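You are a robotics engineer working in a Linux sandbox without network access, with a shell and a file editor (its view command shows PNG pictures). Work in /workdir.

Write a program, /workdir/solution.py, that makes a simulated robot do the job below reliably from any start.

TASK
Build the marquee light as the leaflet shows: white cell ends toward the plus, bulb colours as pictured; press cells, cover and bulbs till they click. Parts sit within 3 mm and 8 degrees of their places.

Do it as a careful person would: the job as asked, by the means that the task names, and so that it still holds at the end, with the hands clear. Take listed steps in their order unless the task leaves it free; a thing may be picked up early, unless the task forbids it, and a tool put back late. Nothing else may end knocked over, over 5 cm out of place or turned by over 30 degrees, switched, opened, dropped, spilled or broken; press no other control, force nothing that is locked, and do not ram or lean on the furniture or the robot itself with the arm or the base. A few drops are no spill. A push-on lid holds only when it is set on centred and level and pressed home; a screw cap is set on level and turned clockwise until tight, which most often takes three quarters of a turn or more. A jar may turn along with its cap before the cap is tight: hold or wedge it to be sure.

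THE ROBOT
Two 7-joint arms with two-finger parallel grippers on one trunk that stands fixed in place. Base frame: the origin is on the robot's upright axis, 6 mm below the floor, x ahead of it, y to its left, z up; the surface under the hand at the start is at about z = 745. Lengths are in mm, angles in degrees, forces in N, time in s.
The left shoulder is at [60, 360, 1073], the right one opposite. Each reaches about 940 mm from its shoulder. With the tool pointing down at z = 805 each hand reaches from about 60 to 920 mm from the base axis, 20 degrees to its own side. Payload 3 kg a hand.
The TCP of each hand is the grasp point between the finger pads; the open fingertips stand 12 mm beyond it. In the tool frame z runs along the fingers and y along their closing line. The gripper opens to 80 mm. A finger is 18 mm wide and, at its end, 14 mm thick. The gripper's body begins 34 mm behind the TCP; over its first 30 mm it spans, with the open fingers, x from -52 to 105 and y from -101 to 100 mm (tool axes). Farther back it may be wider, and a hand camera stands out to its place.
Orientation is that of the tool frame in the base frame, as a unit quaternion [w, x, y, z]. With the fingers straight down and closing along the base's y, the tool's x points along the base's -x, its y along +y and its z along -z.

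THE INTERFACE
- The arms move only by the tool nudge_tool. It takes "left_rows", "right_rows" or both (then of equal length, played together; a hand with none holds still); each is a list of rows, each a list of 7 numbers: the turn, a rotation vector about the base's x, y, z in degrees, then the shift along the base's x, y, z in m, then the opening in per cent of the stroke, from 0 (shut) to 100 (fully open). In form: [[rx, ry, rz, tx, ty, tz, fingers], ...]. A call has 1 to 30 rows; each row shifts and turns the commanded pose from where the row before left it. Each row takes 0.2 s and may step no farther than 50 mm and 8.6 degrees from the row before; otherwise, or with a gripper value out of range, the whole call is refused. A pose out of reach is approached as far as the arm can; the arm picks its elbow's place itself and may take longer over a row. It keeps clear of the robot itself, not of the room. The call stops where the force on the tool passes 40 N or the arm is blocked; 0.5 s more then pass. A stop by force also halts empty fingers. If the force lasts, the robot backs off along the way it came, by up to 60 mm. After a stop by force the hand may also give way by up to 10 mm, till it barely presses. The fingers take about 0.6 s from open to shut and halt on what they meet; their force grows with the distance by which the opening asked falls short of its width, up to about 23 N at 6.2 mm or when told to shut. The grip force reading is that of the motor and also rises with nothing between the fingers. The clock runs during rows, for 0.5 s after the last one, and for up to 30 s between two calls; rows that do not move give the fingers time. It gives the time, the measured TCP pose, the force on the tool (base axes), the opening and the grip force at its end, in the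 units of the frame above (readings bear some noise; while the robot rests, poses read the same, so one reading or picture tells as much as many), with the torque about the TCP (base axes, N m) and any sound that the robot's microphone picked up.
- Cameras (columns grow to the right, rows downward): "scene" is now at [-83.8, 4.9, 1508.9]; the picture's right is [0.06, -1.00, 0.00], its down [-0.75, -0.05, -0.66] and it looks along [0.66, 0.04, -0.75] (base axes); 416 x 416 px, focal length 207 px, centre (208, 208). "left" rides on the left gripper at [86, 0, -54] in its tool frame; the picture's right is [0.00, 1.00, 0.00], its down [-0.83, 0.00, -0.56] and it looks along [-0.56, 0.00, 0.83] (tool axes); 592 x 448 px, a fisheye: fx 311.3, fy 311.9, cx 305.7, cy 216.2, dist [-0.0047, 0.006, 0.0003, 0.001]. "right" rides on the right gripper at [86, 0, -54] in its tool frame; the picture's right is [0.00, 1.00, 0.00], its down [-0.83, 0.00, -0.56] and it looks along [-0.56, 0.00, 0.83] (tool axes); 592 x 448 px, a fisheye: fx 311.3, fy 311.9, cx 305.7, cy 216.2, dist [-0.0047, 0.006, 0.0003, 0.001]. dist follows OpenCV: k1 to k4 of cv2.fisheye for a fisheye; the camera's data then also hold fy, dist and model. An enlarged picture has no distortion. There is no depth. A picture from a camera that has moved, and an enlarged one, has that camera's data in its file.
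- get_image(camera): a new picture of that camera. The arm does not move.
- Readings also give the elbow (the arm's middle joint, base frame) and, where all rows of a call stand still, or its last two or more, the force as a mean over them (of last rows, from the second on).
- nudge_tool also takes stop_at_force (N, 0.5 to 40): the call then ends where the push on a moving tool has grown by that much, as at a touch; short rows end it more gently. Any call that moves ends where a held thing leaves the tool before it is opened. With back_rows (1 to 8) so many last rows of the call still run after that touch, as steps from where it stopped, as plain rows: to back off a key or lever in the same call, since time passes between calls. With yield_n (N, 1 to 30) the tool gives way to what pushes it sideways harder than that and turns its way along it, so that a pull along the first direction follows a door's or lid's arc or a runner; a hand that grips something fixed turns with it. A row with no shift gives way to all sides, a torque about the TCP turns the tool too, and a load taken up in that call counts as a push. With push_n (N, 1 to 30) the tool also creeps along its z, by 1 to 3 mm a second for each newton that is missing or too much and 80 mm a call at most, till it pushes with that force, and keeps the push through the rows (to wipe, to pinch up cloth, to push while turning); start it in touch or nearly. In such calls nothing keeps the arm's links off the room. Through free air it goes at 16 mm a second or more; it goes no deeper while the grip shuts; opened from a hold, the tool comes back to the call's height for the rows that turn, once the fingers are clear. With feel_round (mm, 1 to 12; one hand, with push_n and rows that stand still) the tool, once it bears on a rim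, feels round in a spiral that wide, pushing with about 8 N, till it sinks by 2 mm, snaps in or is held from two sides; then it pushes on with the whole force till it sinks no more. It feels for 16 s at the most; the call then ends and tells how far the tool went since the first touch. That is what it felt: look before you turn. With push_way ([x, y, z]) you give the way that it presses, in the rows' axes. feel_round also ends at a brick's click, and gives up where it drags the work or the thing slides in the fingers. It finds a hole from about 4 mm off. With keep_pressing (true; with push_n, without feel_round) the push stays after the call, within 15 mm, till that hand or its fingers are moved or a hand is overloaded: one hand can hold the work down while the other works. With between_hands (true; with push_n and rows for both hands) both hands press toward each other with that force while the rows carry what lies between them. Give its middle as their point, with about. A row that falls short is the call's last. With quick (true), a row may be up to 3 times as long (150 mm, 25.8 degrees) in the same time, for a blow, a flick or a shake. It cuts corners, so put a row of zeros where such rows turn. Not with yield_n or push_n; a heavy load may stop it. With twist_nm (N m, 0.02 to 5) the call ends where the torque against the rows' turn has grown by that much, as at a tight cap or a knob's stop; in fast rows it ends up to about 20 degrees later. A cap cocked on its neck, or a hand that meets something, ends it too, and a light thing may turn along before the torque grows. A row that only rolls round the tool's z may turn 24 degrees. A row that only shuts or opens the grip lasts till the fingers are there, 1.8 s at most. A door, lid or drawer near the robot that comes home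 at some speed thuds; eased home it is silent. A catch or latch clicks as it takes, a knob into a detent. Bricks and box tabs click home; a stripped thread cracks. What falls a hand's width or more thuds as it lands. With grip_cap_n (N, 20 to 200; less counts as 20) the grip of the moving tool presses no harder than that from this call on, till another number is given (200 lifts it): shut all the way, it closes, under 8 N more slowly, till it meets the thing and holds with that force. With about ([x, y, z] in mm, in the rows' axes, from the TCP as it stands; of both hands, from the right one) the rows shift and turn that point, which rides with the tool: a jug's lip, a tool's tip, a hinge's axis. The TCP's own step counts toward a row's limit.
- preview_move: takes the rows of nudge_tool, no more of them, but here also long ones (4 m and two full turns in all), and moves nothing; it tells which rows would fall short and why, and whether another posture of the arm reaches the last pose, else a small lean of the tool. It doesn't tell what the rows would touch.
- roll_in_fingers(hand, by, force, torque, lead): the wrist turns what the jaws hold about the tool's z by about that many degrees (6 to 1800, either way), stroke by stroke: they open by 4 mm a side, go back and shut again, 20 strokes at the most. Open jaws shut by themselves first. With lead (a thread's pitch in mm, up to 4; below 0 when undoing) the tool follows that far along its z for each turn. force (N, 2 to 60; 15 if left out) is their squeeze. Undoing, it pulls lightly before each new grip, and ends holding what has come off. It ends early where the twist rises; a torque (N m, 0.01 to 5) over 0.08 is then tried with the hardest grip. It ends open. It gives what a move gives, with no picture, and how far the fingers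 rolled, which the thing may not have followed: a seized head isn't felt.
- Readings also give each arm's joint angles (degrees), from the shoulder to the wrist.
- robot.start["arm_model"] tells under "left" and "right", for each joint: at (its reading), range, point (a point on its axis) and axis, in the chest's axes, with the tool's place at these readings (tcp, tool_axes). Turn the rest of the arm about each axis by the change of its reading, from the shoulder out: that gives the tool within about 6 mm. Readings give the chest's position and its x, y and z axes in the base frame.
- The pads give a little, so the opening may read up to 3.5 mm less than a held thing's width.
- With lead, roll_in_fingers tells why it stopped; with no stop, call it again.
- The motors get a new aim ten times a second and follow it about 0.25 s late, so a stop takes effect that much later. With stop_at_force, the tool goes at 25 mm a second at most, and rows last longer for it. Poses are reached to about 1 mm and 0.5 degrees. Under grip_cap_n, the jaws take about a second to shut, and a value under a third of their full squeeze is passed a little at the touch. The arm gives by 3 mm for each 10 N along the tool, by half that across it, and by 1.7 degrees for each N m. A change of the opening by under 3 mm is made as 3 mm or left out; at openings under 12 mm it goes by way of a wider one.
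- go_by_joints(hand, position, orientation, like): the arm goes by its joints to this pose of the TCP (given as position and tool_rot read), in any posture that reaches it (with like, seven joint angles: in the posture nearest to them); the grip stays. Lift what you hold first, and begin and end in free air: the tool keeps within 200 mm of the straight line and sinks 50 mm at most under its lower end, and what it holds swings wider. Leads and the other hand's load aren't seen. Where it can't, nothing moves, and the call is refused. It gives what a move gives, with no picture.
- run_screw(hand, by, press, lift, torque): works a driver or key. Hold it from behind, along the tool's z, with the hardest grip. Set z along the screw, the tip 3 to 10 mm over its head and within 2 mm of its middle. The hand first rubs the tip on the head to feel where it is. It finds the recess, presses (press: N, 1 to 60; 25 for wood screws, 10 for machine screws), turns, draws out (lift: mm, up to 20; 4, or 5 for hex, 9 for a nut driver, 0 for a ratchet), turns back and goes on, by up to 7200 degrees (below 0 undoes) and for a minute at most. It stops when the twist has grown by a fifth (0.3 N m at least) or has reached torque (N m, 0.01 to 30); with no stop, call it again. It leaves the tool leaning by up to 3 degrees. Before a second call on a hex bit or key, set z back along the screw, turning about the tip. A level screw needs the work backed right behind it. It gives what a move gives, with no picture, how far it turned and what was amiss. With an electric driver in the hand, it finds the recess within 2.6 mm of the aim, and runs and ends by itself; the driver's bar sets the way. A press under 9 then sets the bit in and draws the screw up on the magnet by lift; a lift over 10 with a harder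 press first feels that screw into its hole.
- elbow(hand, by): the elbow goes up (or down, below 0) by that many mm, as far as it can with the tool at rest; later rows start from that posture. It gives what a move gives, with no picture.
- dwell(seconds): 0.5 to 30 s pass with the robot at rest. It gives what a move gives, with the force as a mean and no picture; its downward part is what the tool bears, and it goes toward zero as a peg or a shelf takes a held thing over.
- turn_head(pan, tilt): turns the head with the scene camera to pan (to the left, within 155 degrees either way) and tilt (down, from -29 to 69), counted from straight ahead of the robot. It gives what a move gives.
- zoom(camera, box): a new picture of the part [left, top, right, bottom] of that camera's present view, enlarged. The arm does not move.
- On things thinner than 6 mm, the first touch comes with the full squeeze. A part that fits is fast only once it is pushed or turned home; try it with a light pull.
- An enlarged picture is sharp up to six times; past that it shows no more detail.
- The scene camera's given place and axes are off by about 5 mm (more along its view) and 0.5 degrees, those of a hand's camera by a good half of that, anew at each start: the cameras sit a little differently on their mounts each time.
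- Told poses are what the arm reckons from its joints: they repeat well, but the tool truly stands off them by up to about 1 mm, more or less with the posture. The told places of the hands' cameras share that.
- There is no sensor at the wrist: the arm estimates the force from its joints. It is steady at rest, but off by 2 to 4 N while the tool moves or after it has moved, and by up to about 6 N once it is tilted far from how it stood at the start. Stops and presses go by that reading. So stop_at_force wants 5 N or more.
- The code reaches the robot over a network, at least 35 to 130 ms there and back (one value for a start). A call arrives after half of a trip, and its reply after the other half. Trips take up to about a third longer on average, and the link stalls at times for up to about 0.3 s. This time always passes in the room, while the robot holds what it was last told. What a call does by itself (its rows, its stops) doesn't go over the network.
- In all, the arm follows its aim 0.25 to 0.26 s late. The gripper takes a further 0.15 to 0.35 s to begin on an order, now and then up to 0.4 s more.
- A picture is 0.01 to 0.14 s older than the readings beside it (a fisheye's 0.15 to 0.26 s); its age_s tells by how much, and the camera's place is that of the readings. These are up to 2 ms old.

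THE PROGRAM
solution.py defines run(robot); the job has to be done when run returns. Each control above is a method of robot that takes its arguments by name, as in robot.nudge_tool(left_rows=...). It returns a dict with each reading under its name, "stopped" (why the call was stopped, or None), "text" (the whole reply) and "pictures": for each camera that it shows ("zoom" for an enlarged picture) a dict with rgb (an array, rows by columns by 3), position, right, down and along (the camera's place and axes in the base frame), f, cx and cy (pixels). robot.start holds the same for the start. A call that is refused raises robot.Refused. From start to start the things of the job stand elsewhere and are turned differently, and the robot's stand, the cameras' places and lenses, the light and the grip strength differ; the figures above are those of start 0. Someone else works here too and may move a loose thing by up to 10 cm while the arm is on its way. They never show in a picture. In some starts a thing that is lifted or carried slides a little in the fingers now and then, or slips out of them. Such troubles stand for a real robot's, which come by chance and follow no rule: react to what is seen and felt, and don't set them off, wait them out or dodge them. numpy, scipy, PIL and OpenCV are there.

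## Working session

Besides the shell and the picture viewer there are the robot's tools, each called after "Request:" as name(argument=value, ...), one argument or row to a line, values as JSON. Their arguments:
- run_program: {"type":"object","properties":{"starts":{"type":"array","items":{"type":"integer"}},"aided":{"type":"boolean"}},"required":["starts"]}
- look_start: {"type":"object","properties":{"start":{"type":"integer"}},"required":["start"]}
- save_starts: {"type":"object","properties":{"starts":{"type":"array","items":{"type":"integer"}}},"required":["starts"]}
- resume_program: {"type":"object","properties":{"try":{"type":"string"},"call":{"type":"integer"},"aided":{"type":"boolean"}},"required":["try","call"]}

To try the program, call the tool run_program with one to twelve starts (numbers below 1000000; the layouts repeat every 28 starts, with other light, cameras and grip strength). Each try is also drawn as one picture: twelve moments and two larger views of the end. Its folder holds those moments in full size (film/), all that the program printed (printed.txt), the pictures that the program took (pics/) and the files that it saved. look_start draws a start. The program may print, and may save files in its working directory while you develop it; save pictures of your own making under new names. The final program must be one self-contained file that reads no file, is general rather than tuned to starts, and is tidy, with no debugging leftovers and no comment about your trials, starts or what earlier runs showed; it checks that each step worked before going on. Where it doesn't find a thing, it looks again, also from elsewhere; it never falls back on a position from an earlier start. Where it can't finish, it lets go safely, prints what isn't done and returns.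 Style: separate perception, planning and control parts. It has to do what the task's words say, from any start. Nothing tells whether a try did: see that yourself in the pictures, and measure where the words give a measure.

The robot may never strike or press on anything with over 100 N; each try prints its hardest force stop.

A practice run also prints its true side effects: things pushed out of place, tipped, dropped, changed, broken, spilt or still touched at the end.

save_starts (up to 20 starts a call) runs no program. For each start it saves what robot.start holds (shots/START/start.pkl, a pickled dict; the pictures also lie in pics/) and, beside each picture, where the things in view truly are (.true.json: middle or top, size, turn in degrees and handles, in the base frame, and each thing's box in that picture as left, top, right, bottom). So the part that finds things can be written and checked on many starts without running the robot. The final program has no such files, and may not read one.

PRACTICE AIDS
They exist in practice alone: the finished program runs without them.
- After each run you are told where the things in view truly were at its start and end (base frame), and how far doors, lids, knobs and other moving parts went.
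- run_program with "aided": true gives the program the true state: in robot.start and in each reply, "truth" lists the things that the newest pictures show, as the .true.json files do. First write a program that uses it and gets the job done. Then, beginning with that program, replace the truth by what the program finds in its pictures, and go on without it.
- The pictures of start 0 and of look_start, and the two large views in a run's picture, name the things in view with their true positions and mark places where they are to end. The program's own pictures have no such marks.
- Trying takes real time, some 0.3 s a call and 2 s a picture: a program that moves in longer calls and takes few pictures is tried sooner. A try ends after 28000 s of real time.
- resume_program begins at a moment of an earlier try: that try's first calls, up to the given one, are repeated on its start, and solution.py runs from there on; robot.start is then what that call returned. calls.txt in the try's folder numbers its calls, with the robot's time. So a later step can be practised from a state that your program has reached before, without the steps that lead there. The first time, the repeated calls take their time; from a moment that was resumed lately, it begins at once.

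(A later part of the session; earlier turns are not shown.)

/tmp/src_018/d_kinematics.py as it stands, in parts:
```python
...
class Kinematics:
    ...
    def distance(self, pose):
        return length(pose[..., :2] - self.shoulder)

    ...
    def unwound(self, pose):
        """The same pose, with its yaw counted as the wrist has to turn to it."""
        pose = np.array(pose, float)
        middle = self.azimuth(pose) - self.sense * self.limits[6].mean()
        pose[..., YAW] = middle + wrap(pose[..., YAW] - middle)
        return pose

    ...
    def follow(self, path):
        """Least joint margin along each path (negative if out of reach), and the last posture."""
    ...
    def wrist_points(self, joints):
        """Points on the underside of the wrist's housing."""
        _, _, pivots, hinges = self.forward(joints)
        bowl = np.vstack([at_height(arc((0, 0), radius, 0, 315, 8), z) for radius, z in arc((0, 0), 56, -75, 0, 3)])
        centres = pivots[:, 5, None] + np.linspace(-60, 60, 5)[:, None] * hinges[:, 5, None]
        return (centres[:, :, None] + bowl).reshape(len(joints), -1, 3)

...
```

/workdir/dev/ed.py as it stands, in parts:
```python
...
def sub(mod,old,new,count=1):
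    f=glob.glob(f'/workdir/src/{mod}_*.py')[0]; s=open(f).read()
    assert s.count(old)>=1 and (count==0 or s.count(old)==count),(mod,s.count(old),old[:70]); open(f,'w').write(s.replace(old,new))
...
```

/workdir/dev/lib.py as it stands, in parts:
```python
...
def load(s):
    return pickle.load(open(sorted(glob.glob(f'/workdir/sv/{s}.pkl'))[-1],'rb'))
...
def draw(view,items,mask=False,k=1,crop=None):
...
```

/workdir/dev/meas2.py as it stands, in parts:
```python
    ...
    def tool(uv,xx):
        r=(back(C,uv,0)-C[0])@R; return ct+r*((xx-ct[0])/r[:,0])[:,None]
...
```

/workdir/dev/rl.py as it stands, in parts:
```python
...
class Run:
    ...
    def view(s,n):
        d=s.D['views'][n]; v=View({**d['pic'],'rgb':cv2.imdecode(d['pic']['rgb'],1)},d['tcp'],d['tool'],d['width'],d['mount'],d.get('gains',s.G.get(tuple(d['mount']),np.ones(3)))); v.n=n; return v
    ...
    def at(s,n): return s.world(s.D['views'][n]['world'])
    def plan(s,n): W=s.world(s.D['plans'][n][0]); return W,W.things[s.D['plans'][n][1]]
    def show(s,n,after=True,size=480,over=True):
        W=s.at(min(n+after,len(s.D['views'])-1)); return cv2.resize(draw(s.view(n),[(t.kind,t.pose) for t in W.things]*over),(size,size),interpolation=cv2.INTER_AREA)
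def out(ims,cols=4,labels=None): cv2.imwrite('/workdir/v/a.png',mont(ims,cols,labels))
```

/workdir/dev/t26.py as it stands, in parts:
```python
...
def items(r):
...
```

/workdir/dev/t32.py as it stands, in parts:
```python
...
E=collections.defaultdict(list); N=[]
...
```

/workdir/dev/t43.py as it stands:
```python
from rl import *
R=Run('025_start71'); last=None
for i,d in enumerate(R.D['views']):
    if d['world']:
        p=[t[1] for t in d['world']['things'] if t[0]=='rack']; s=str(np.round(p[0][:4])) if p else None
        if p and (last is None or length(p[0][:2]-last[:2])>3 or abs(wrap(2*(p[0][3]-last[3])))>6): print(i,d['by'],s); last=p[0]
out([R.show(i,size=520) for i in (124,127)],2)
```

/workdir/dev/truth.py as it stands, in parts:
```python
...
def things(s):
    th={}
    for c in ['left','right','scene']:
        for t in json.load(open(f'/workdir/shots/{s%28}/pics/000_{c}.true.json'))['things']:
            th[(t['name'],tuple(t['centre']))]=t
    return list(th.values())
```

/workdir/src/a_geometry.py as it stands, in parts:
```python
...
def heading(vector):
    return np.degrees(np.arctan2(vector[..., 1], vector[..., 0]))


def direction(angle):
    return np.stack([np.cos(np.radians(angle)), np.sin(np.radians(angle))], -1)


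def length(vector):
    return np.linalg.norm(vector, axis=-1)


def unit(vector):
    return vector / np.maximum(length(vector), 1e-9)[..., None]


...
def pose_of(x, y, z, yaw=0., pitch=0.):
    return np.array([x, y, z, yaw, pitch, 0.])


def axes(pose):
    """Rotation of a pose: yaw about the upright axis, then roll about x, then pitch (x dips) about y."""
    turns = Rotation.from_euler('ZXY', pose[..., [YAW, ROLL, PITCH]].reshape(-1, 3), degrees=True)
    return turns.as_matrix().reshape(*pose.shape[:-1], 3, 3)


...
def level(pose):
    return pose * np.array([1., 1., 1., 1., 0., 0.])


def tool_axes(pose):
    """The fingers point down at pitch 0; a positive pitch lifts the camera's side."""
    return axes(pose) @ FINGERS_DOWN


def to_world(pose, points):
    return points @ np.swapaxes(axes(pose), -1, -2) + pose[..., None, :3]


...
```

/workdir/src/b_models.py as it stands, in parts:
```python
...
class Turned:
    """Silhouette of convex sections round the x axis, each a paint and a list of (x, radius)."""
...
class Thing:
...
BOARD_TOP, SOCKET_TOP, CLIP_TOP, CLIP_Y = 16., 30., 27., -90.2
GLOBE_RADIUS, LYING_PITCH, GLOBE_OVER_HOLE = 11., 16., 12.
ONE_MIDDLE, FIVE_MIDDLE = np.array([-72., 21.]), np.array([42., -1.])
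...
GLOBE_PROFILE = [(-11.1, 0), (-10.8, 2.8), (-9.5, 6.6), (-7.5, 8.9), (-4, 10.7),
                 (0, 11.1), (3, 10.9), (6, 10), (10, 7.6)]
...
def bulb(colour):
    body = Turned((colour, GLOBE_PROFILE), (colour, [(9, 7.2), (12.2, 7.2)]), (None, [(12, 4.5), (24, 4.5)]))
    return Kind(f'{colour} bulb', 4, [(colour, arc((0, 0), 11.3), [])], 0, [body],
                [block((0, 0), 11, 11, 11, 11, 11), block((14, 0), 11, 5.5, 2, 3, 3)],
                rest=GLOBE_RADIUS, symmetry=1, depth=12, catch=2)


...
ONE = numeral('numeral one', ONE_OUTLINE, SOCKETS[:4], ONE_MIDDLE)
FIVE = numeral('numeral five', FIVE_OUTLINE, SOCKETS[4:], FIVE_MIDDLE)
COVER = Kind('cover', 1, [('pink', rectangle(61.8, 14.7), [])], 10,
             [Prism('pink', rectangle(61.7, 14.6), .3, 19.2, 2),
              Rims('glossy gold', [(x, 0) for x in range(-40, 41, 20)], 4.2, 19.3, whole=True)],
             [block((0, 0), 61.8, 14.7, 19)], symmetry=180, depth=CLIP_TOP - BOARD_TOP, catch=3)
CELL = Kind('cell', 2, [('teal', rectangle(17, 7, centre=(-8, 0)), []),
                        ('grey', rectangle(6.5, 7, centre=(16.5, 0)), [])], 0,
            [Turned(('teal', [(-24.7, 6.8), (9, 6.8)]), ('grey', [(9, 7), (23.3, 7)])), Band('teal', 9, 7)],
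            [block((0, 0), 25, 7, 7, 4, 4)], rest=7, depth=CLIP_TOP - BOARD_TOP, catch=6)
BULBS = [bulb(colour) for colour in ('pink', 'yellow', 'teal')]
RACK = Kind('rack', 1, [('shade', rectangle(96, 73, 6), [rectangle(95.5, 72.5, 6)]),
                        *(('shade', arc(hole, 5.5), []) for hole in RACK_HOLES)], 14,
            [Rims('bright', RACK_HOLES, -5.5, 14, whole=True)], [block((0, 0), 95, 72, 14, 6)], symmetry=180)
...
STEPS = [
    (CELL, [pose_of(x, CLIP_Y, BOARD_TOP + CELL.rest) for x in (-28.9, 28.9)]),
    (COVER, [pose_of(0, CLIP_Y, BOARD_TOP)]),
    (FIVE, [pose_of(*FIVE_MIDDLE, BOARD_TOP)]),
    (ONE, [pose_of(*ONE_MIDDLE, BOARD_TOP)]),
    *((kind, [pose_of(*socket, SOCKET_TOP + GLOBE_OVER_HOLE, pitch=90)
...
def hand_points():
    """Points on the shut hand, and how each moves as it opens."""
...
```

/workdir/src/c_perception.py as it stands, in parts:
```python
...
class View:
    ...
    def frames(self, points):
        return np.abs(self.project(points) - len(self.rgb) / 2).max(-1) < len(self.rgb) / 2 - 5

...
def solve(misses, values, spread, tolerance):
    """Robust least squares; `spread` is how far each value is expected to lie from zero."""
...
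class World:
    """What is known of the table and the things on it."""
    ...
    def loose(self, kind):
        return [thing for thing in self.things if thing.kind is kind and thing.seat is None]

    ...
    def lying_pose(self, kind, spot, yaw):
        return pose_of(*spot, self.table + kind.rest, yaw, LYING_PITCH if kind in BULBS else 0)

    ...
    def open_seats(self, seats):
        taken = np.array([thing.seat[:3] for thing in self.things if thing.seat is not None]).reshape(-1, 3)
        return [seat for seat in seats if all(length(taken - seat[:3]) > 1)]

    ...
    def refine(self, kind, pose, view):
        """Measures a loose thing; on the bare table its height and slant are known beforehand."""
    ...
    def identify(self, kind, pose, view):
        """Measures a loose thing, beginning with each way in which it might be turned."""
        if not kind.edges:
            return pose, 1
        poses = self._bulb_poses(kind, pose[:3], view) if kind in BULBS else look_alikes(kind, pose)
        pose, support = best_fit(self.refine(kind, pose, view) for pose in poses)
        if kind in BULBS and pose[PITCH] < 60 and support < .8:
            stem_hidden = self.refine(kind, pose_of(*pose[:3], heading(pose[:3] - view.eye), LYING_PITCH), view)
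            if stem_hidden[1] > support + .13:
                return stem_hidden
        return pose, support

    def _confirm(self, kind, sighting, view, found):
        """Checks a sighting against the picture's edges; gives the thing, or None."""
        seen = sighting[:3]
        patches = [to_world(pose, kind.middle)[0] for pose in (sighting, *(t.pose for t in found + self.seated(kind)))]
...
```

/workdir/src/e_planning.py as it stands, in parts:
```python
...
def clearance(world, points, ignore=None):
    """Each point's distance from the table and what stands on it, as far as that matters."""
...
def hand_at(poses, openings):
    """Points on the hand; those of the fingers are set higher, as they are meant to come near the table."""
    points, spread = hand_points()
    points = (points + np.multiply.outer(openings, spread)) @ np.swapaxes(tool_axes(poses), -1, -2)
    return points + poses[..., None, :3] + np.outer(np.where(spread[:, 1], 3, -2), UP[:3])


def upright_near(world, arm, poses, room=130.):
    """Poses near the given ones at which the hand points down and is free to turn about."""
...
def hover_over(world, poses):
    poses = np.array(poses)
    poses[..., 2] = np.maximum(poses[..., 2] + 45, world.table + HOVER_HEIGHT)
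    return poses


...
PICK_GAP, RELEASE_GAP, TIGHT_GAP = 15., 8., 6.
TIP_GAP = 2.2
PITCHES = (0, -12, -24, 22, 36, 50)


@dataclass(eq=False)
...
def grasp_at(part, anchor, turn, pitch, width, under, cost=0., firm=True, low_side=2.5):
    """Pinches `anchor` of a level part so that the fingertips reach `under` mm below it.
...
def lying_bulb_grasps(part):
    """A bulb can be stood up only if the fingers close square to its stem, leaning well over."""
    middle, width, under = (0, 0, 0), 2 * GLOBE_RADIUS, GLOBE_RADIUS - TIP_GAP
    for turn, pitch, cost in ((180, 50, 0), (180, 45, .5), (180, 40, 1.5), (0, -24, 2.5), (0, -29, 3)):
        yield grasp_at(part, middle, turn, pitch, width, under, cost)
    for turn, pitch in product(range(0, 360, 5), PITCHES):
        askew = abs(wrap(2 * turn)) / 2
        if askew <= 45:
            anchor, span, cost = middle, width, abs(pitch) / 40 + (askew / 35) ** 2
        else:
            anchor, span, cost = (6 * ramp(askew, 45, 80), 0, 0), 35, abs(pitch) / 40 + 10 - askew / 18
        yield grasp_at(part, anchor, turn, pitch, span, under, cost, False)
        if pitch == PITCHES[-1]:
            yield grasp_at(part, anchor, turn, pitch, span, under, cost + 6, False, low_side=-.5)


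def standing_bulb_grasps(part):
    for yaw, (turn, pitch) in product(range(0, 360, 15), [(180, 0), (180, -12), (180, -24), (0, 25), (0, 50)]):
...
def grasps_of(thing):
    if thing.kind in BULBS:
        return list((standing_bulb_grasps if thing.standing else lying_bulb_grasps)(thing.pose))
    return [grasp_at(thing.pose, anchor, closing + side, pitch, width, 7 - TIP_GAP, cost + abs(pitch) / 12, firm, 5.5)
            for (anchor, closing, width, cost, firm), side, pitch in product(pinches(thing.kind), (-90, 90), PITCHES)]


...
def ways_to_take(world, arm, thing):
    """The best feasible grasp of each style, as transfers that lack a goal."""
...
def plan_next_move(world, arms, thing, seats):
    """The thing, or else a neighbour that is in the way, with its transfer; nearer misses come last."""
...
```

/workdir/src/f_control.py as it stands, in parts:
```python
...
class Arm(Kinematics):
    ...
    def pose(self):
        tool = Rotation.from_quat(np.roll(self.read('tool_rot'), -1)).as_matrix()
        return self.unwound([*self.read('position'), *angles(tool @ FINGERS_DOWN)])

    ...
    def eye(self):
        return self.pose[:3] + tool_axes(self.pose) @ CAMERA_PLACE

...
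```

```bash
cd /workdir/dev; cat dbg.py build.sh ed.py; python t43.py
```

```text
# ---------------- development wrapper
import sys, pickle, time, traceback
_run = run
def run(robot):
    out = sys.stdout; sys.stdout = open('log.txt', 'w', buffering=1); np.set_printoptions(precision=1, suppress=True, linewidth=200, floatmode='fixed')
    G = globals(); D = dict(views=[], plans=[], start={k: v for k, v in robot.start.items() if k != 'pictures'}); now = [0]; truth = {}; J = []
    def f(x): return '[' + ' '.join('%.1f' % v for v in np.ravel(x)) + ']'
    def hook(owner, name, after=None, before=None):
        old = G[name] if owner is None else getattr(owner, name)
        def new(*a, **k):
            if before: before(*a, **k)
            r = old(*a, **k)
            if after: after(r, *a, **k)
            return r
        G.__setitem__(name, new) if owner is None else setattr(owner, name, new)
    def view(r, self, picture, tcp, tool, width, mount, gains):
        self.n = len(D['views']); D['views'].append(dict(pic={**picture, 'rgb': cv2.imencode('.jpg', picture['rgb'], [1, 98, cv2.IMWRITE_JPEG_SAMPLING_FACTOR, 0x111111])[1]}, tcp=tcp, tool=tool, width=width, mount=mount, gains=gains, by=[s.name for s in traceback.extract_stack() if s.name not in ('new', 'view', 'picture', 'picture_of')][-2:], world=snap(J[0].world) if J[0].world else None))
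    def snap(w): return dict(table=w.table, things=[(t.kind.name, t.pose.copy(), t.seat, t.home, list(t.failed)) for t in w.things])
    def note(self, reply):
        now[0] = reply['t']
        if reply.get('heard') or reply['stopped']: print('    !', reply['t'], reply.get('heard'), str(reply['stopped']).split(':')[-1][:45], f(reply[self.side + '_position']), f(reply[self.side + '_force']), reply[self.side + '_grip_width'])
    def moved(r, self, *p, pace=None, **k):
        by = traceback.extract_stack()[-3].name
        if by in ('press', 'feel_in'): print('      ', by.replace('feel_in', 'insert' if len(p) < 2 else 'stir'), 'err', f(difference(self.pose, self.aim)[:3]), 'z %.1f' % (self.pose[2] - D.get('z', 0)), 'F', f(self.read('force')), self.read('grip_width'))
    def lined(r, *a): D['z'] = r[2]; print('    tool', f(r))
    def planned(p, w, arms, th, seats):
        D['plans'].append((snap(w), w.things.index(th)))
        print('PLAN', len(D['plans']) - 1, now[0], th.kind.name, f(th.pose), p and f"{p.arm.side} c={p.cost:.1f}{' DARING %d' % w.daring if w.daring else ''} r={p.arm.distance(p.grasp.tool):.0f} {f(p.grasp.style)} -> {f(p.grasp.tool_for(p.goal))} {'table' if p.seat is None else f(p.seat[:2])}")
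    def roomed(r, w, top):
        D['room'] = dict(room=w.room.distances > 0, leaflet=w.leaflet.distances > 0, lean=w.lean, origin=w.room.origin, area=w.area); D.setdefault('first', snap(w)); cv2.imwrite('top.jpg', top.rgb.transpose(1, 0, 2)[::-1, ::-1, ::-1])
        print('SURVEY', now[0], {k.name: len(w.loose(k)) + len(w.seated(k)) for k in PARTS + HOLDERS if len(w.loose(k)) + len(w.seated(k)) != k.count})
    def refined(r, w, kind, pose, view):
        if traceback.extract_stack()[-3].name == 'close_in': print('    hover v%d' % view.n, f(difference(r[0], pose)), '%.2f' % r[1])
    def checked(r, fits):
        fr = sys._getframe(2)
        if fr.f_code.co_name == 'check_seats':
            t = fr.f_locals['thing']; e = abs(difference(r[0], t.pose)); print('    check v%d' % fr.f_locals['view'].n, t.kind.name, '%.2f' % r[1], f(e), bool(r[1] >= .5 and length(e[:2]) <= 2.5 and e[3] <= 4))
    hook(None, 'measure', lambda r, *a: D.__setitem__('support', r[1]))
    def b0(w, *views): w.old = w.board.pose
    hook(Job, '__init__', lambda r, s, *a: J.append(s)); hook(View, '__init__', view); hook(Arm, '_note', None, note); hook(Arm, 'move', moved); hook(Job, 'line_up', lined); hook(None, 'plan_transfer', planned)
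    hook(World, 'map_room', roomed); hook(World, 'refine', refined); hook(None, 'best_fit', checked)
    hook(World, 'follow_board', lambda r, w, *views: print('    board v%d' % views[0].n, f(difference(w.board.pose, w.old)[:4]), '%.2f' % D['support'], 'z%.1f' % w.board.pose[2]), b0)
    hook(None, 'measure_in_hand', lambda r, kind, guess, view: print('    held v%d' % view.n, f((r[0] - guess)[:3] @ view.tool), f(difference(r[0], guess)[3:]), '%.2f' % r[1], 'w', view.width))
    hook(None, 'calibrate', lambda r, *a: print('CAL', np.round(r[0], 2).tolist(), f(r[1])))
    hook(None, 'plan_board_shift', lambda p, w, arms: p[1] and print('SHIFT', p[0].kind.name, p[1].arm.side, f(p[0].pose), f(p[1].goal), '%.1f' % p[1].cost))
    hook(Arm, 'feel_in', lambda r, a, p, *k: print('    probe', f(p[:2]), r is not None)); hook(Job, 'press_home', lambda r, *a: print('    PRESS_HOME', r))
    def limit(*a):
        if len(D['plans']) > 50: raise Unfinished('dev limit')
        if J[0].handled and len(J[0].handled.failed) > 3: raise Unfinished('dev failures')
        D['n'] = D.get('n', 0) + 1
        if D['n'] > 7: raise Unfinished('dev setbacks')
    hook(Job, 'recover', None, limit)
    t0 = time.time(); c0 = time.process_time()
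    try: _run(robot)
    except Exception: traceback.print_exc(file=sys.stdout)
    print('END sim %.0f real %.0f cpu %.0f' % (now[0], time.time() - t0, time.process_time() - c0)); pickle.dump(D, open('data.pkl', 'wb')); sys.stdout = out
#!/bin/bash
cd /workdir; cat src/[a-z]_*.py > solution.py; [ "$1" = final ] || cat dev/dbg.py >> solution.py; python3 -c "import solution" && wc -l solution.py
import re,glob
def sub(mod,old,new,count=1):
    f=glob.glob(f'/workdir/src/{mod}_*.py')[0]; s=open(f).read()
    assert s.count(old)>=1 and (count==0 or s.count(old)==count),(mod,s.count(old),old[:70]); open(f,'w').write(s.replace(old,new))
def put(mod,text):
    """replace the def/class whose header starts `text`"""
    f=glob.glob(f'/workdir/src/{mod}_*.py')[0]; s=open(f).read(); text=text.strip('\n')
    ind,head=re.match(r'( *)((?:def|class) \w+)',text).groups()
    ms=list(re.finditer(r'^'+ind+head+r'\b.*\n(?:(?:'+ind+r' .*)?\n)*',s,re.M)); assert len(ms)==1,(head,len(ms)); m=ms[0]
    tail=len(m.group())-len(m.group().rstrip('\n')); open(f,'w').write(s[:m.start()]+text+'\n'*tail+s[m.end():])
16 ['inspect_board', 'look_at'] [ 707. -169.  739.   86.]
96 ['take', 'close_in'] [ 683. -189.  739.  176.]
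```

```bash
cd /workdir/dev; cat > t46.py <<'E'
from rl import *
R=Run('025_start71'); W=R.at(95); v=R.view(95); rack=W.loose(RACK)[0]; W2=R.at(96); r2=W2.loose(RACK)[0]
print(W.refine(RACK,rack.pose,v),W.refine(RACK,r2.pose,v))
out([cv2.resize(draw(v,[(RACK,p)]),(560,560),interpolation=cv2.INTER_AREA) for p in (rack.pose,r2.pose)],2)
E
python t46.py
```

```text
(array([ 707.92, -167.53,  738.75,   85.68,    0.  ,    0.  ]), np.float64(0.9999999999999997)) (array([ 682.69, -189.24,  738.89,  175.68,   -0.  ,    0.  ]), np.float64(0.8064516129032259))
```

View /workdir/v/a.png

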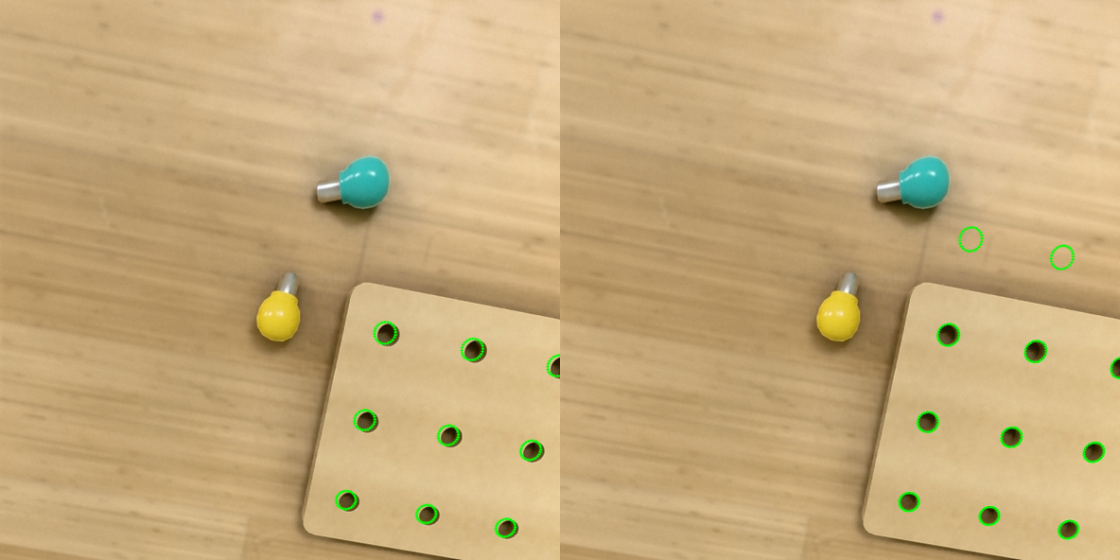

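```bash
cd /workdir/dev; python - <<'E'
from ed import *
sub('c','''            if stem_hidden[1] > support + .13:
                return stem_hidden
''','''            if stem_hidden[1] > support + .13:
                return stem_hidden
        for rack in self.loose(RACK) if kind is RACK else []:       # a part of its holes fits in several ways
            unmoved = self.refine(kind, rack.pose, view)
            if unmoved[1] > support - .1:
                return unmoved
''')
sub('e','''            yield grasp_at(part, anchor, turn, pitch, span, under, cost + 6, False, low_side=-.5)
''','''            yield grasp_at(part, anchor, turn, pitch, span, under, cost + 6, False, low_side=-.5)
    for turn in range(140, 221, 5):     # of a far bulb, only the stem may be within reach
        yield grasp_at(part, STEM_SPOT, turn, 50, 2 * STEM_RADIUS, 3, 14 + abs(turn - 180) / 8, False, low_side=5.5)
''')
sub('e','''PITCHES = (0, -12, -24, 22, 36, 50)
''','''PITCHES = (0, -12, -24, 22, 36, 50)
STEM_SPOT = (20, 0, -5.8)       # from the middle of a lying bulb's globe
''')
sub('b','GLOBE_RADIUS, LYING_PITCH, GLOBE_OVER_HOLE = 11., 16., 12.','GLOBE_RADIUS, STEM_RADIUS, LYING_PITCH, GLOBE_OVER_HOLE = 11., 4.5, 16., 12.')
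sub('b','''    body = Turned((colour, GLOBE_PROFILE), (colour, [(9, 7.2), (12.2, 7.2)]), (None, [(12, 4.5), (24, 4.5)]))
''','''    neck, stem = [(9, 7.2), (12.2, 7.2)], [(12, STEM_RADIUS), (24, STEM_RADIUS)]
    body = Turned((colour, GLOBE_PROFILE), (colour, neck), (None, stem))
''')
E
./build.sh; cat lib.py | head -20; cat > t47.py <<'E'
from rl import *
R=Run('025_start60'); W,th=R.plan(13); arm=R.arms[0]
m,p=plan_next_move(W,R.arms,th,W.open_seats(STEPS[4][1])); print(p and (p.cost,p.grasp.style,p.grasp.tool.round(1),arm.distance(p.grasp.tool),p.goal.round()))
# reach map: largest distance of the part's middle for which there is a way to take it
for table in (731,745):
  for kind in (BULBS[0],CELL,COVER,ONE,FIVE):
    row=[]
    for yaw in range(0,360,15) if kind in(BULBS[0],) else range(0,360 if kind in (ONE,FIVE) else 181,30):
        lo,hi=840,960
        while hi-lo>2:
            r=(lo+hi)/2; W0=World(pose_of(400,-400,table)); spot=arm.shoulder+[r,0]-(6.3*direction(yaw) if kind in BULBS else 0)
            t=Thing(kind,W0.lying_pose(kind,spot,yaw)); W0.things.append(t)
            if ways_to_take(W0,arm,t): lo=r
            else: hi=r
        row.append(round(lo))
    print(table,kind.name,row)
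E
python t47.py
```

```text
2053 solution.py
import sys,pickle,glob,time
sys.path.insert(0,'/workdir/dev')
exec(''.join(open(f).read() for f in sorted(glob.glob('/workdir/src/[a-z]_*.py'))))
from mont import mont
np.set_printoptions(precision=2,suppress=True,linewidth=170)
def quat(q): return Rotation.from_quat([*q[1:],q[0]]).as_matrix()
def load(s):
    return pickle.load(open(sorted(glob.glob(f'/workdir/sv/{s}.pkl'))[-1],'rb'))
def mkview(d,mount=np.zeros(6)):
    p=dict(d['pic'])
    if 'reading' not in d: return View(p,d['pose'][0],d['pose'][1],d['w'],mount)
    p['rgb']=cv2.imdecode(p['rgb'],1); r=d['reading']; h=d['side']
    return View(p,np.array(r[h+'_position']),quat(r[h+'_tool_rot']),r[h+'_grip_width'],mount)
def draw(view,items,mask=False,k=1,crop=None):
    im=np.ascontiguousarray(view.rgb[...,::-1])
    if mask: im[~view.clear]=im[~view.clear]//2+np.uint8([60,0,0])
    im=cv2.resize(im,None,fx=k,fy=k,interpolation=cv2.INTER_CUBIC); U=[]
    for kind,pose in items:
        P=[p for s in kind.edges for _,p,_ in s.edges(to_local(pose,view.eye))] or [at_height(resample(rectangle(*b[2:4],centre=b[:2]),2)[0],b[4]) for b in kind.blocks]
        uv=(view.project(to_world(pose,np.vstack(P)))+.5)*k-.5; U.append(uv)
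None
731 pink bulb [898, 898, 898, 896, 896, 892, 892, 892, 892, 891, 887, 887, 887, 887, 887, 889, 891, 892, 892, 892, 894, 896, 898, 898]
731 cell [906, 898, 859, 894, 889, 868, 906]
731 cover [934, 922, 859, 840, 848, 891, 934]
731 numeral one [840, 840, 876, 915, 908, 853, 840, 861, 894, 938, 926, 861]
731 numeral five [889, 887, 889, 894, 898, 906, 906, 906, 906, 889, 889, 889]
745 pink bulb [904, 904, 904, 902, 900, 898, 898, 898, 896, 894, 892, 892, 891, 892, 892, 894, 896, 898, 898, 898, 900, 902, 904, 904]
745 cell [911, 904, 862, 900, 894, 872, 911]
745 cover [939, 926, 862, 840, 849, 894, 939]
745 numeral one [840, 844, 879, 921, 911, 857, 840, 864, 898, 943, 930, 864]
745 numeral five [894, 892, 894, 898, 904, 911, 911, 911, 911, 894, 894, 894]
```

```bash
cd /workdir/dev; cat > t48.py <<'E'
from rl import *
R=Run('025_start60'); W,th=R.plan(13); arm=R.arms[0]
G=[g for g in grasps_of(th) if g.width==9]; T=np.array([g.tool for g in G]); P=hand_at(T,np.array([g.width+TIGHT_GAP for g in G])); C=clearance(W,P,th)
U=arm.unwound(T); st,hv=upright_near(W,arm,U),hover_over(W,U); M,J=arm.follow([st,hv,U]); Wr=clearance(W,arm.wrist_points(J),th).min(1); Mid=clearance(W,hand_at((st+hv)/2,40.),th).min(1)
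for i in range(len(G)): print(G[i].style[3],U[i].round(1),arm.distance(U[i]).round(1),C[i].min().round(1),M[i].round(),Wr[i].round(),Mid[i].round(),J[i].round())
E
python t48.py
```

```text
140 [952.8 378.  762.  -29.   50.    0. ] 892.9 -8.0 -1.0 52.0 -8.0 [-16. 102. -10.   5.   7. 116. -32.]
145 [953.  378.4 762.  -24.   50.    0. ] 893.1 -8.0 -1.0 51.0 -8.0 [-17. 103.  -8.   3.   6. 118. -28.]
150 [953.1 378.8 762.  -19.   50.    0. ] 893.2 -8.0 -1.0 51.0 -8.0 [-19. 103.  -7.   2.   5. 119. -24.]
155 [953.3 379.2 762.  -14.   50.    0. ] 893.4 -8.0 -1.0 55.0 -8.0 [-17. 104.  -7.   0.   5. 120. -21.]
160 [953.4 379.6 762.   -9.   50.    0. ] 893.5 -8.0 -1.0 58.0 -8.0 [-17. 105.  -1.  -1.   1. 121.  -9.]
165 [953.4 380.  762.   -4.   50.    0. ] 893.5 -8.0 -1.0 74.0 -8.0 [-11. 105.  -0.  -1.   1. 121.  -5.]
170 [953.4 380.5 762.    1.   50.    0. ] 893.6 -8.0 -1.0 104.0 -8.0 [ -3. 105.   0.  -1.   0. 121.   0.]
175 [953.4 380.9 762.    6.   50.    0. ] 893.5 -8.0 -1.0 141.0 -8.0 [  4. 105.   1.  -1.   0. 121.   6.]
180 [953.3 381.3 762.   11.   50.    0. ] 893.5 -8.0 -1.0 182.0 -7.0 [ 12. 105.   1.  -1.  -1. 121.  11.]
185 [953.2 381.8 762.   16.   50.    0. ] 893.4 -8.0 -1.0 178.0 -0.0 [ 15. 104.   4.   0.  -3. 120.  19.]
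190 [953.1 382.2 762.   21.   50.    0. ] 893.3 -8.0 -1.0 176.0 7.0 [ 14. 104.   6.   1.  -4. 119.  25.]
195 [952.9 382.6 762.   26.   50.    0. ] 893.1 -8.0 -1.0 174.0 -0.0 [ 14. 103.   7.   3.  -5. 118.  29.]
200 [952.7 383.  762.   31.   50.    0. ] 892.9 -8.0 -1.0 169.0 1.0 [ 12. 102.  10.   5.  -6. 117.  33.]
205 [952.5 383.3 762.   36.   50.    0. ] 892.7 -8.0 -1.0 163.0 1.0 [  9. 101.  13.   7.  -7. 115.  38.]
210 [952.2 383.7 762.   41.   50.    0. ] 892.4 -8.0 -1.0 151.0 -6.0 [  6. 100.  16.   9.  -7. 113.  43.]
215 [951.9 384.  762.   46.   50.    0. ] 892.1 -8.0 -1.0 149.0 -5.0 [  4.  95.  20.  11. -11. 107.  48.]
220 [951.6 384.3 762.   51.   50.    0. ] 891.8 -8.0 -1.0 151.0 -1.0 [ -0.  89.  25.  14. -11. 101.  54.]
```

```bash
cd /workdir/dev; python - <<'E'
from ed import *
sub('e','for turn in range(140, 221, 5):     #','for turn in range(-40, 41, 5):      #')
sub('e','14 + abs(turn - 180) / 8','14 + abs(turn) / 8')
E
python t48.py | cut -c1-140 | sed -n 4,12p; python t47.py | grep -v numeral
```

```text
-25 [ 943.6  381.6  762.  -194.    50.     0. ] 883.7 -8.0 -12.0 -1.0 9.0 [ -12.   88.   26.   43.    6.    5. -221.]
-20 [ 943.5  381.2  762.  -189.    50.     0. ] 883.6 -8.0 1.0 -1.0 15.0 [  -9.   87.   19.   43.    3.    3. -208.]
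-15 [ 943.4  380.7  762.  -184.    50.     0. ] 883.6 -8.0 12.0 5.0 22.0 [  -6.   87.   11.   43.    1.    1. -195.]
-10 [ 943.4  380.3  762.  -179.    50.     0. ] 883.5 -8.0 12.0 16.0 30.0 [  -2.   87.    1.   43.    0.    0. -181.]
-5 [ 943.4  379.9  762.  -174.    50.     0. ] 883.6 -8.0 12.0 10.0 36.0 [   2.   87.   -9.   43.   -1.    1. -167.]
0 [ 943.5  379.4  762.  -169.    50.     0. ] 883.6 -8.0 12.0 1.0 38.0 [   6.   87.  -18.   43.   -3.    2. -153.]
5 [ 943.6  379.   762.  -164.    50.     0. ] 883.7 -8.0 11.0 0.0 41.0 [   9.   88.  -25.   43.   -5.    5. -141.]
10 [ 943.7  378.6  762.  -159.    50.     0. ] 883.8 -8.0 11.0 5.0 43.0 [  11.   88.  -30.   42.   -8.    9. -130.]
15 [ 943.9  378.2  762.  -154.    50.     0. ] 884.0 -8.0 10.0 13.0 44.0 [  12.   89.  -32.   40.  -12.   14. -121.]
None
731 pink bulb [898, 898, 898, 896, 896, 892, 892, 892, 892, 900, 902, 904, 904, 904, 902, 900, 896, 892, 892, 892, 894, 896, 898, 898]
731 cell [906, 898, 859, 894, 889, 868, 906]
731 cover [934, 922, 859, 840, 848, 891, 934]
745 pink bulb [904, 904, 904, 902, 900, 898, 898, 898, 896, 906, 908, 909, 909, 909, 908, 906, 902, 898, 898, 898, 900, 902, 904, 904]
745 cell [911, 904, 862, 900, 894, 872, 911]
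745 cover [939, 926, 862, 840, 849, 894, 939]
```

```bash
cd /workdir/dev; cat t41.py; cat > t49.py <<'E'
from rl import *
R=Run('025_start60'); W,th=R.plan(13)
im=cv2.imread(R.dir+'/top.jpg'); D=R.D['room']; T=lambda m:(~m).T[::-1,::-1]
for m,c in ((D['room'],(0,0,255)),(D['leaflet'],(255,0,0))):
    cs,_=cv2.findContours(np.ascontiguousarray(T(m)).astype(np.uint8),cv2.RETR_LIST,cv2.CHAIN_APPROX_NONE); cv2.drawContours(im,cs,-1,c,2)
n=len(R.D['views'])
vs=[i for i in range(n-30,n) if R.view(i).frames(th.pose[:3]) and R.D['views'][i]['by'][0]=='advance']
a=R.show(vs[-1],size=im.shape[0]); cv2.imwrite('/workdir/v/a.png',np.hstack([im,a]))
E
python t49.py
```

```text
from rl import *
ims=[]
for n in sys.argv[1:]:
    R=Run(n); im=cv2.imread(R.dir+'/top.jpg'); D=R.D['room']
    f=lambda m:(~m).T[::-1,::-1]
    im[f(D['room'])]=im[f(D['room'])]//2+np.uint8([0,0,120]); im[f(D['leaflet'])]=im[f(D['leaflet'])]//2+np.uint8([120,0,0])
    ims.append(cv2.resize(im,None,fx=1 if len(sys.argv)==2 else .4,fy=1 if len(sys.argv)==2 else .4,interpolation=cv2.INTER_AREA))
out(ims,min(4,len(ims)),sys.argv[1:])
```

View /workdir/v/a.png

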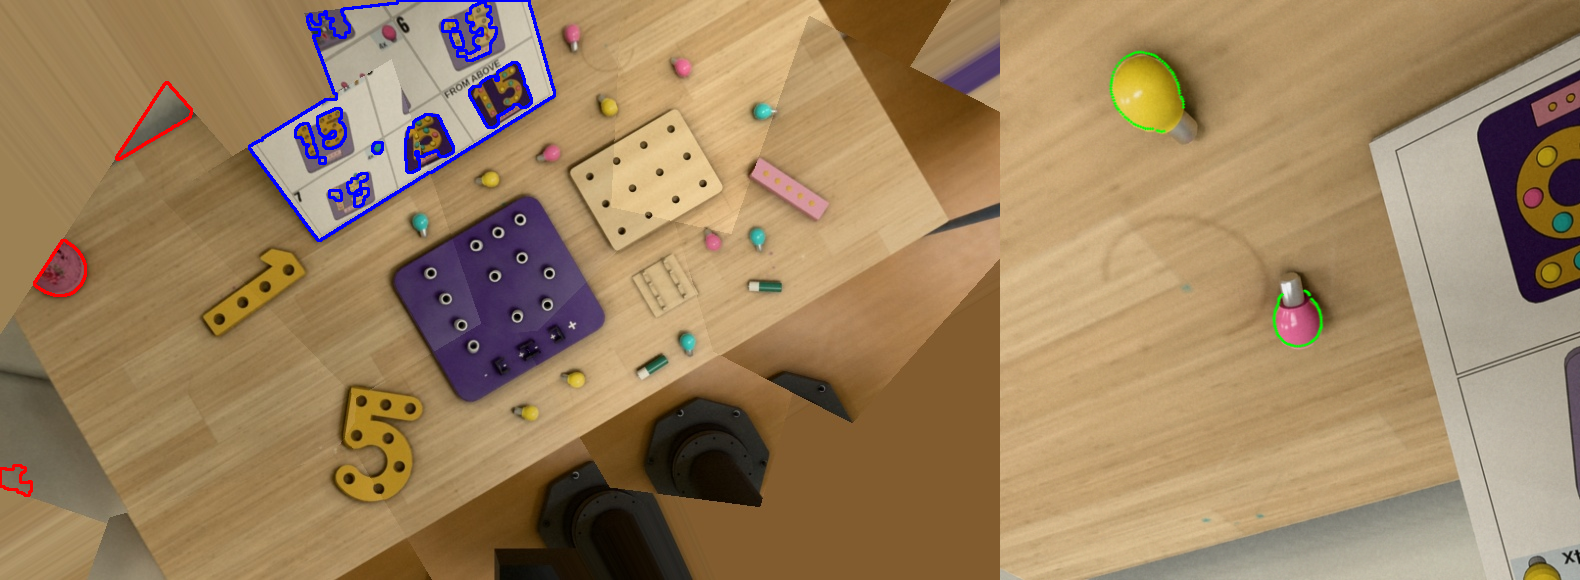

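```bash
cd /workdir; python - <<'E'
import json,glob
T={}
for f in glob.glob('shots/4/pics/*.true.json')+glob.glob('shots/200/pics/*.true.json'):
    for t in json.load(open(f))['things']: T[t['name']]=t
for n,t in T.items(): print({k:t[k] for k in t if k!='box'})
E
cd dev; cat > t50.py <<'E'
from rl import *
R=Run('025_start60'); W,th=R.plan(13)
vs=[i for i in range(len(R.D['views'])) if R.D['views'][i]['by'][0] in('advance','get_bearings') and R.view(i).frames(np.array([880,408,750.])) and R.view(i).frames(np.array([930,440,850.]))]
print(vs,[R.view(i).eye.round() for i in vs])
vs=vs[:3]+vs[-3:]
out([R.show(i,size=480) for i in vs],3,[str(i) for i in vs])
E
python t50.py
```

```text
{'name': 'marquee board', 'centre': [568.0, 494.0, 756.0], 'size': [252.0, 228.0, 30.0], 'yaw': -60.0, 'tilt': 0, 'foot_top_z': [741.0, 771.0]}
{'name': 'gold numeral one', 'centre': [584.0, 868.0, 747.0], 'size': [58.0, 166.0, 12.0], 'yaw': -145.0, 'tilt': 0, 'foot_top_z': [741.0, 753.0]}
{'name': 'gold numeral five', 'centre': [347.0, 676.0, 747.0], 'size': [112.0, 165.0, 12.0], 'yaw': -99.0, 'tilt': 0, 'foot_top_z': [741.0, 753.0]}
{'name': 'pink globe bulb', 'centre': [919.0, 222.0, 750.0], 'size': [22.0, 22.0, 35.0], 'yaw': 44.0, 'tilt': 74, 'foot_top_z': [734.0, 766.0]}
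{'name': 'yellow globe bulb', 'centre': [448.0, 384.0, 750.0], 'size': [22.0, 22.0, 35.0], 'yaw': 83.0, 'tilt': 74, 'foot_top_z': [734.0, 766.0]}
{'name': 'teal globe bulb', 'centre': [656.0, 105.0, 750.0], 'size': [22.0, 22.0, 35.0], 'yaw': -169.0, 'tilt': 74, 'foot_top_z': [734.0, 766.0]}
{'name': 'light cell', 'centre': [465.0, 265.0, 748.0], 'size': [50.0, 14.0, 14.0], 'yaw': 122.0, 'tilt': 0, 'foot_top_z': [741.0, 755.0]}
[3, 7, 13, 63, 73, 75, 77] [array([ 366.,  155., 1100.]), array([ 566.,  497., 1102.]), array([ 656.,  425., 1216.]), array([ 690.,  379., 1018.]), array([ 639.,  333., 1019.]), array([ 638.,  419., 1018.]), array([ 690.,  377., 1018.])]
```

View /workdir/shots/4/pics/000_scene.png

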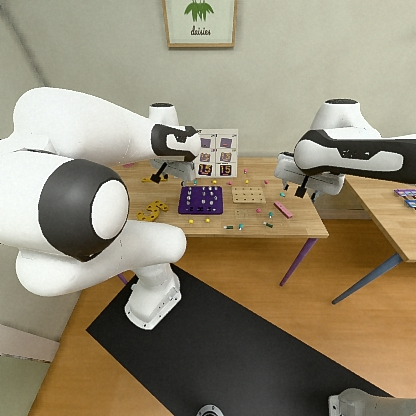

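View /workdir/v/a.png

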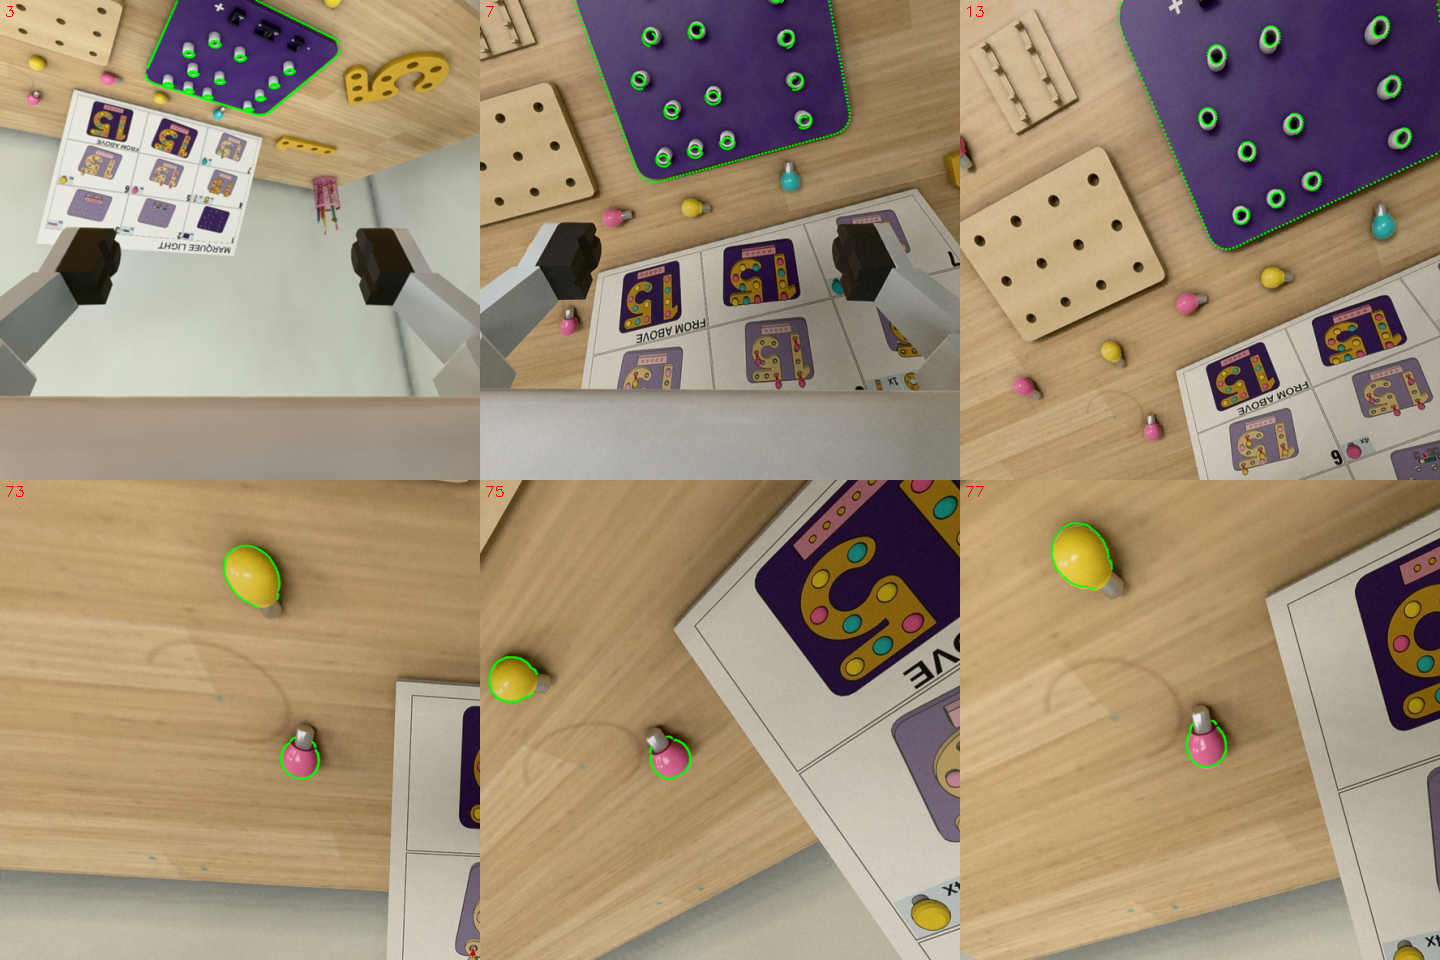

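```bash
cd /workdir/dev; cat > t51.py <<'E'
from rl import *
R=Run('025_start60'); W,th=R.plan(13); arm=R.arms[0]
def ray(n,u,v):
    V=R.view(n); k=len(V.rgb)/480; return V.eye,unit(V.axes@np.array([*((np.array([u,v])*k-V.centre)/V.focal),1]))
C={73:(397,199),75:(194,150),77:(306,119),13:(216,372)}; E={73:(387,479),75:(425,479),77:(403,479),13:(242,479)}
A=np.zeros((3,3));b=np.zeros(3)
for n,p in C.items():
    e,d=ray(n,*p); M=np.eye(3)-np.outer(d,d); A+=M; b+=M@e
c=np.linalg.solve(A,b); N=np.array([unit(np.cross(ray(n,*C[n])[1],ray(n,*E[n])[1])) for n in C]); d=np.linalg.svd(N)[2][-1]; d*=np.sign(d[2]); print(c,W.table,d,heading(d),length(d[:2])/d[2])
side=np.array([*direction(120),0]); nrm=np.cross(side,d)
def leaf(P):
    Q=P-c; return np.sqrt(np.minimum(Q@side,0)**2+np.minimum(Q@d,0)**2+(Q@nrm)**2)
pts,spread=hand_points()
box=np.array([(x,y,z) for x in(-31,0,31) for y in np.linspace(-102,102,21) for z in (-50,-65,-80,-95)]); pts=np.vstack([pts,box]); spread=np.vstack([spread,0*box])
res=[]
O=np.array([[0,0,0,y,p,r] for y in range(-180,180,5) for p in range(-35,61,5) for r in range(-30,31,3)],float)
for name,anchor,w in (('stem',(20,0,-5.8),9),('globe',(0,0,0),22)):
  a=to_world(level(th.pose),np.array([anchor]))[0]
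  for off in (0,-30,30):
    op=80 if off else w+6
    P=(pts+op*spread)@np.swapaxes(tool_axes(O),1,2)
    T=O.copy(); loc=np.column_stack([-np.sign(O[:,4])*4,np.full(len(O),off),np.full(len(O),10.5)]); T[:,:3]=a-(tool_axes(O)@loc[...,None])[...,0]
    lift=np.maximum(0,W.table+1.5-(P[...,2]+T[:,2:3]).min(1)); T[:,2]+=lift
    L=leaf(P+T[:,None,:3]).min(1); ok=np.flatnonzero((L>4)&(lift<3))
    U=arm.unwound(T[ok]); M,J=arm.follow([upright_near(W,arm,U),hover_over(W,U),U]); 
    wr=T[ok,:3]+tool_axes(T[ok])@((arm.pivots[4]-arm.tcp)@arm.tool*[0,0,1]); z=tool_axes(T[ok])[...,2]; v=wr-arm.pivots[0]; al=(v*z).sum(1); need=np.hypot(al,length(v-al[:,None]*z)-88)-719.4
    for i in np.argsort(need)[:3]: print(name,off,T[ok[i]].round(),'leaf',L[ok[i]].round(1),'short by',need[i].round(1),M[i].round())
E
python t51.py
```

```text
[878.54 408.6  748.53] 745.3951740695189 [0.44 0.27 0.85] 31.663339634494058 0.6106763924185336
stem 0 [ 943.  377.  763. -155.   55.   -3.] leaf 4.1 short by -7.5 9.0
stem 0 [ 943.  378.  763. -150.   55.    3.] leaf 6.0 short by -7.4 8.0
stem 0 [ 943.  377.  762. -150.   55.    0.] leaf 8.4 short by -6.1 8.0
stem -30 [ 958.  352.  764. -150.   55.    3.] leaf 6.5 short by 7.1 -1.0
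stem -30 [ 958.  351.  762. -150.   55.    0.] leaf 8.4 short by 8.9 -1.0
stem -30 [ 959.  352.  761. -150.   50.    0.] leaf 5.3 short by 11.6 -1.0
stem 30 [928. 359. 764. -40. -30.  -3.] leaf 4.2 short by 11.8 -1.0
stem 30 [967. 358. 767.  45. -35.  -6.] leaf 7.3 short by 34.4 -1.0
stem 30 [966. 356. 762.  40. -35.   0.] leaf 5.2 short by 38.4 -1.0
globe 0 [ 963.  380.  766. -160.   55.  -12.] leaf 4.1 short by 10.5 -1.0
globe 0 [ 963.  381.  766. -155.   55.   -6.] leaf 4.7 short by 11.2 -1.0
globe 0 [ 963.  380.  768. -140.   60.    0.] leaf 7.4 short by 17.0 -1.0
globe -30 [ 971.  355.  770. -160.   60.    9.] leaf 4.2 short by 16.9 -1.0
globe -30 [ 974.  354.  768. -155.   60.    0.] leaf 4.1 short by 19.7 -1.0
globe -30 [ 978.  358.  775. -145.   60.   15.] leaf 5.6 short by 20.8 -1.0
globe 30 [ 949.  407.  769. -155.   60.   -6.] leaf 4.4 short by -3.2 4.0
globe 30 [ 950.  408.  769. -155.   55.   -6.] leaf 4.2 short by -1.4 6.0
globe 30 [ 945.  401.  771. -140.   60.  -12.] leaf 4.2 short by 6.3 -1.0
```

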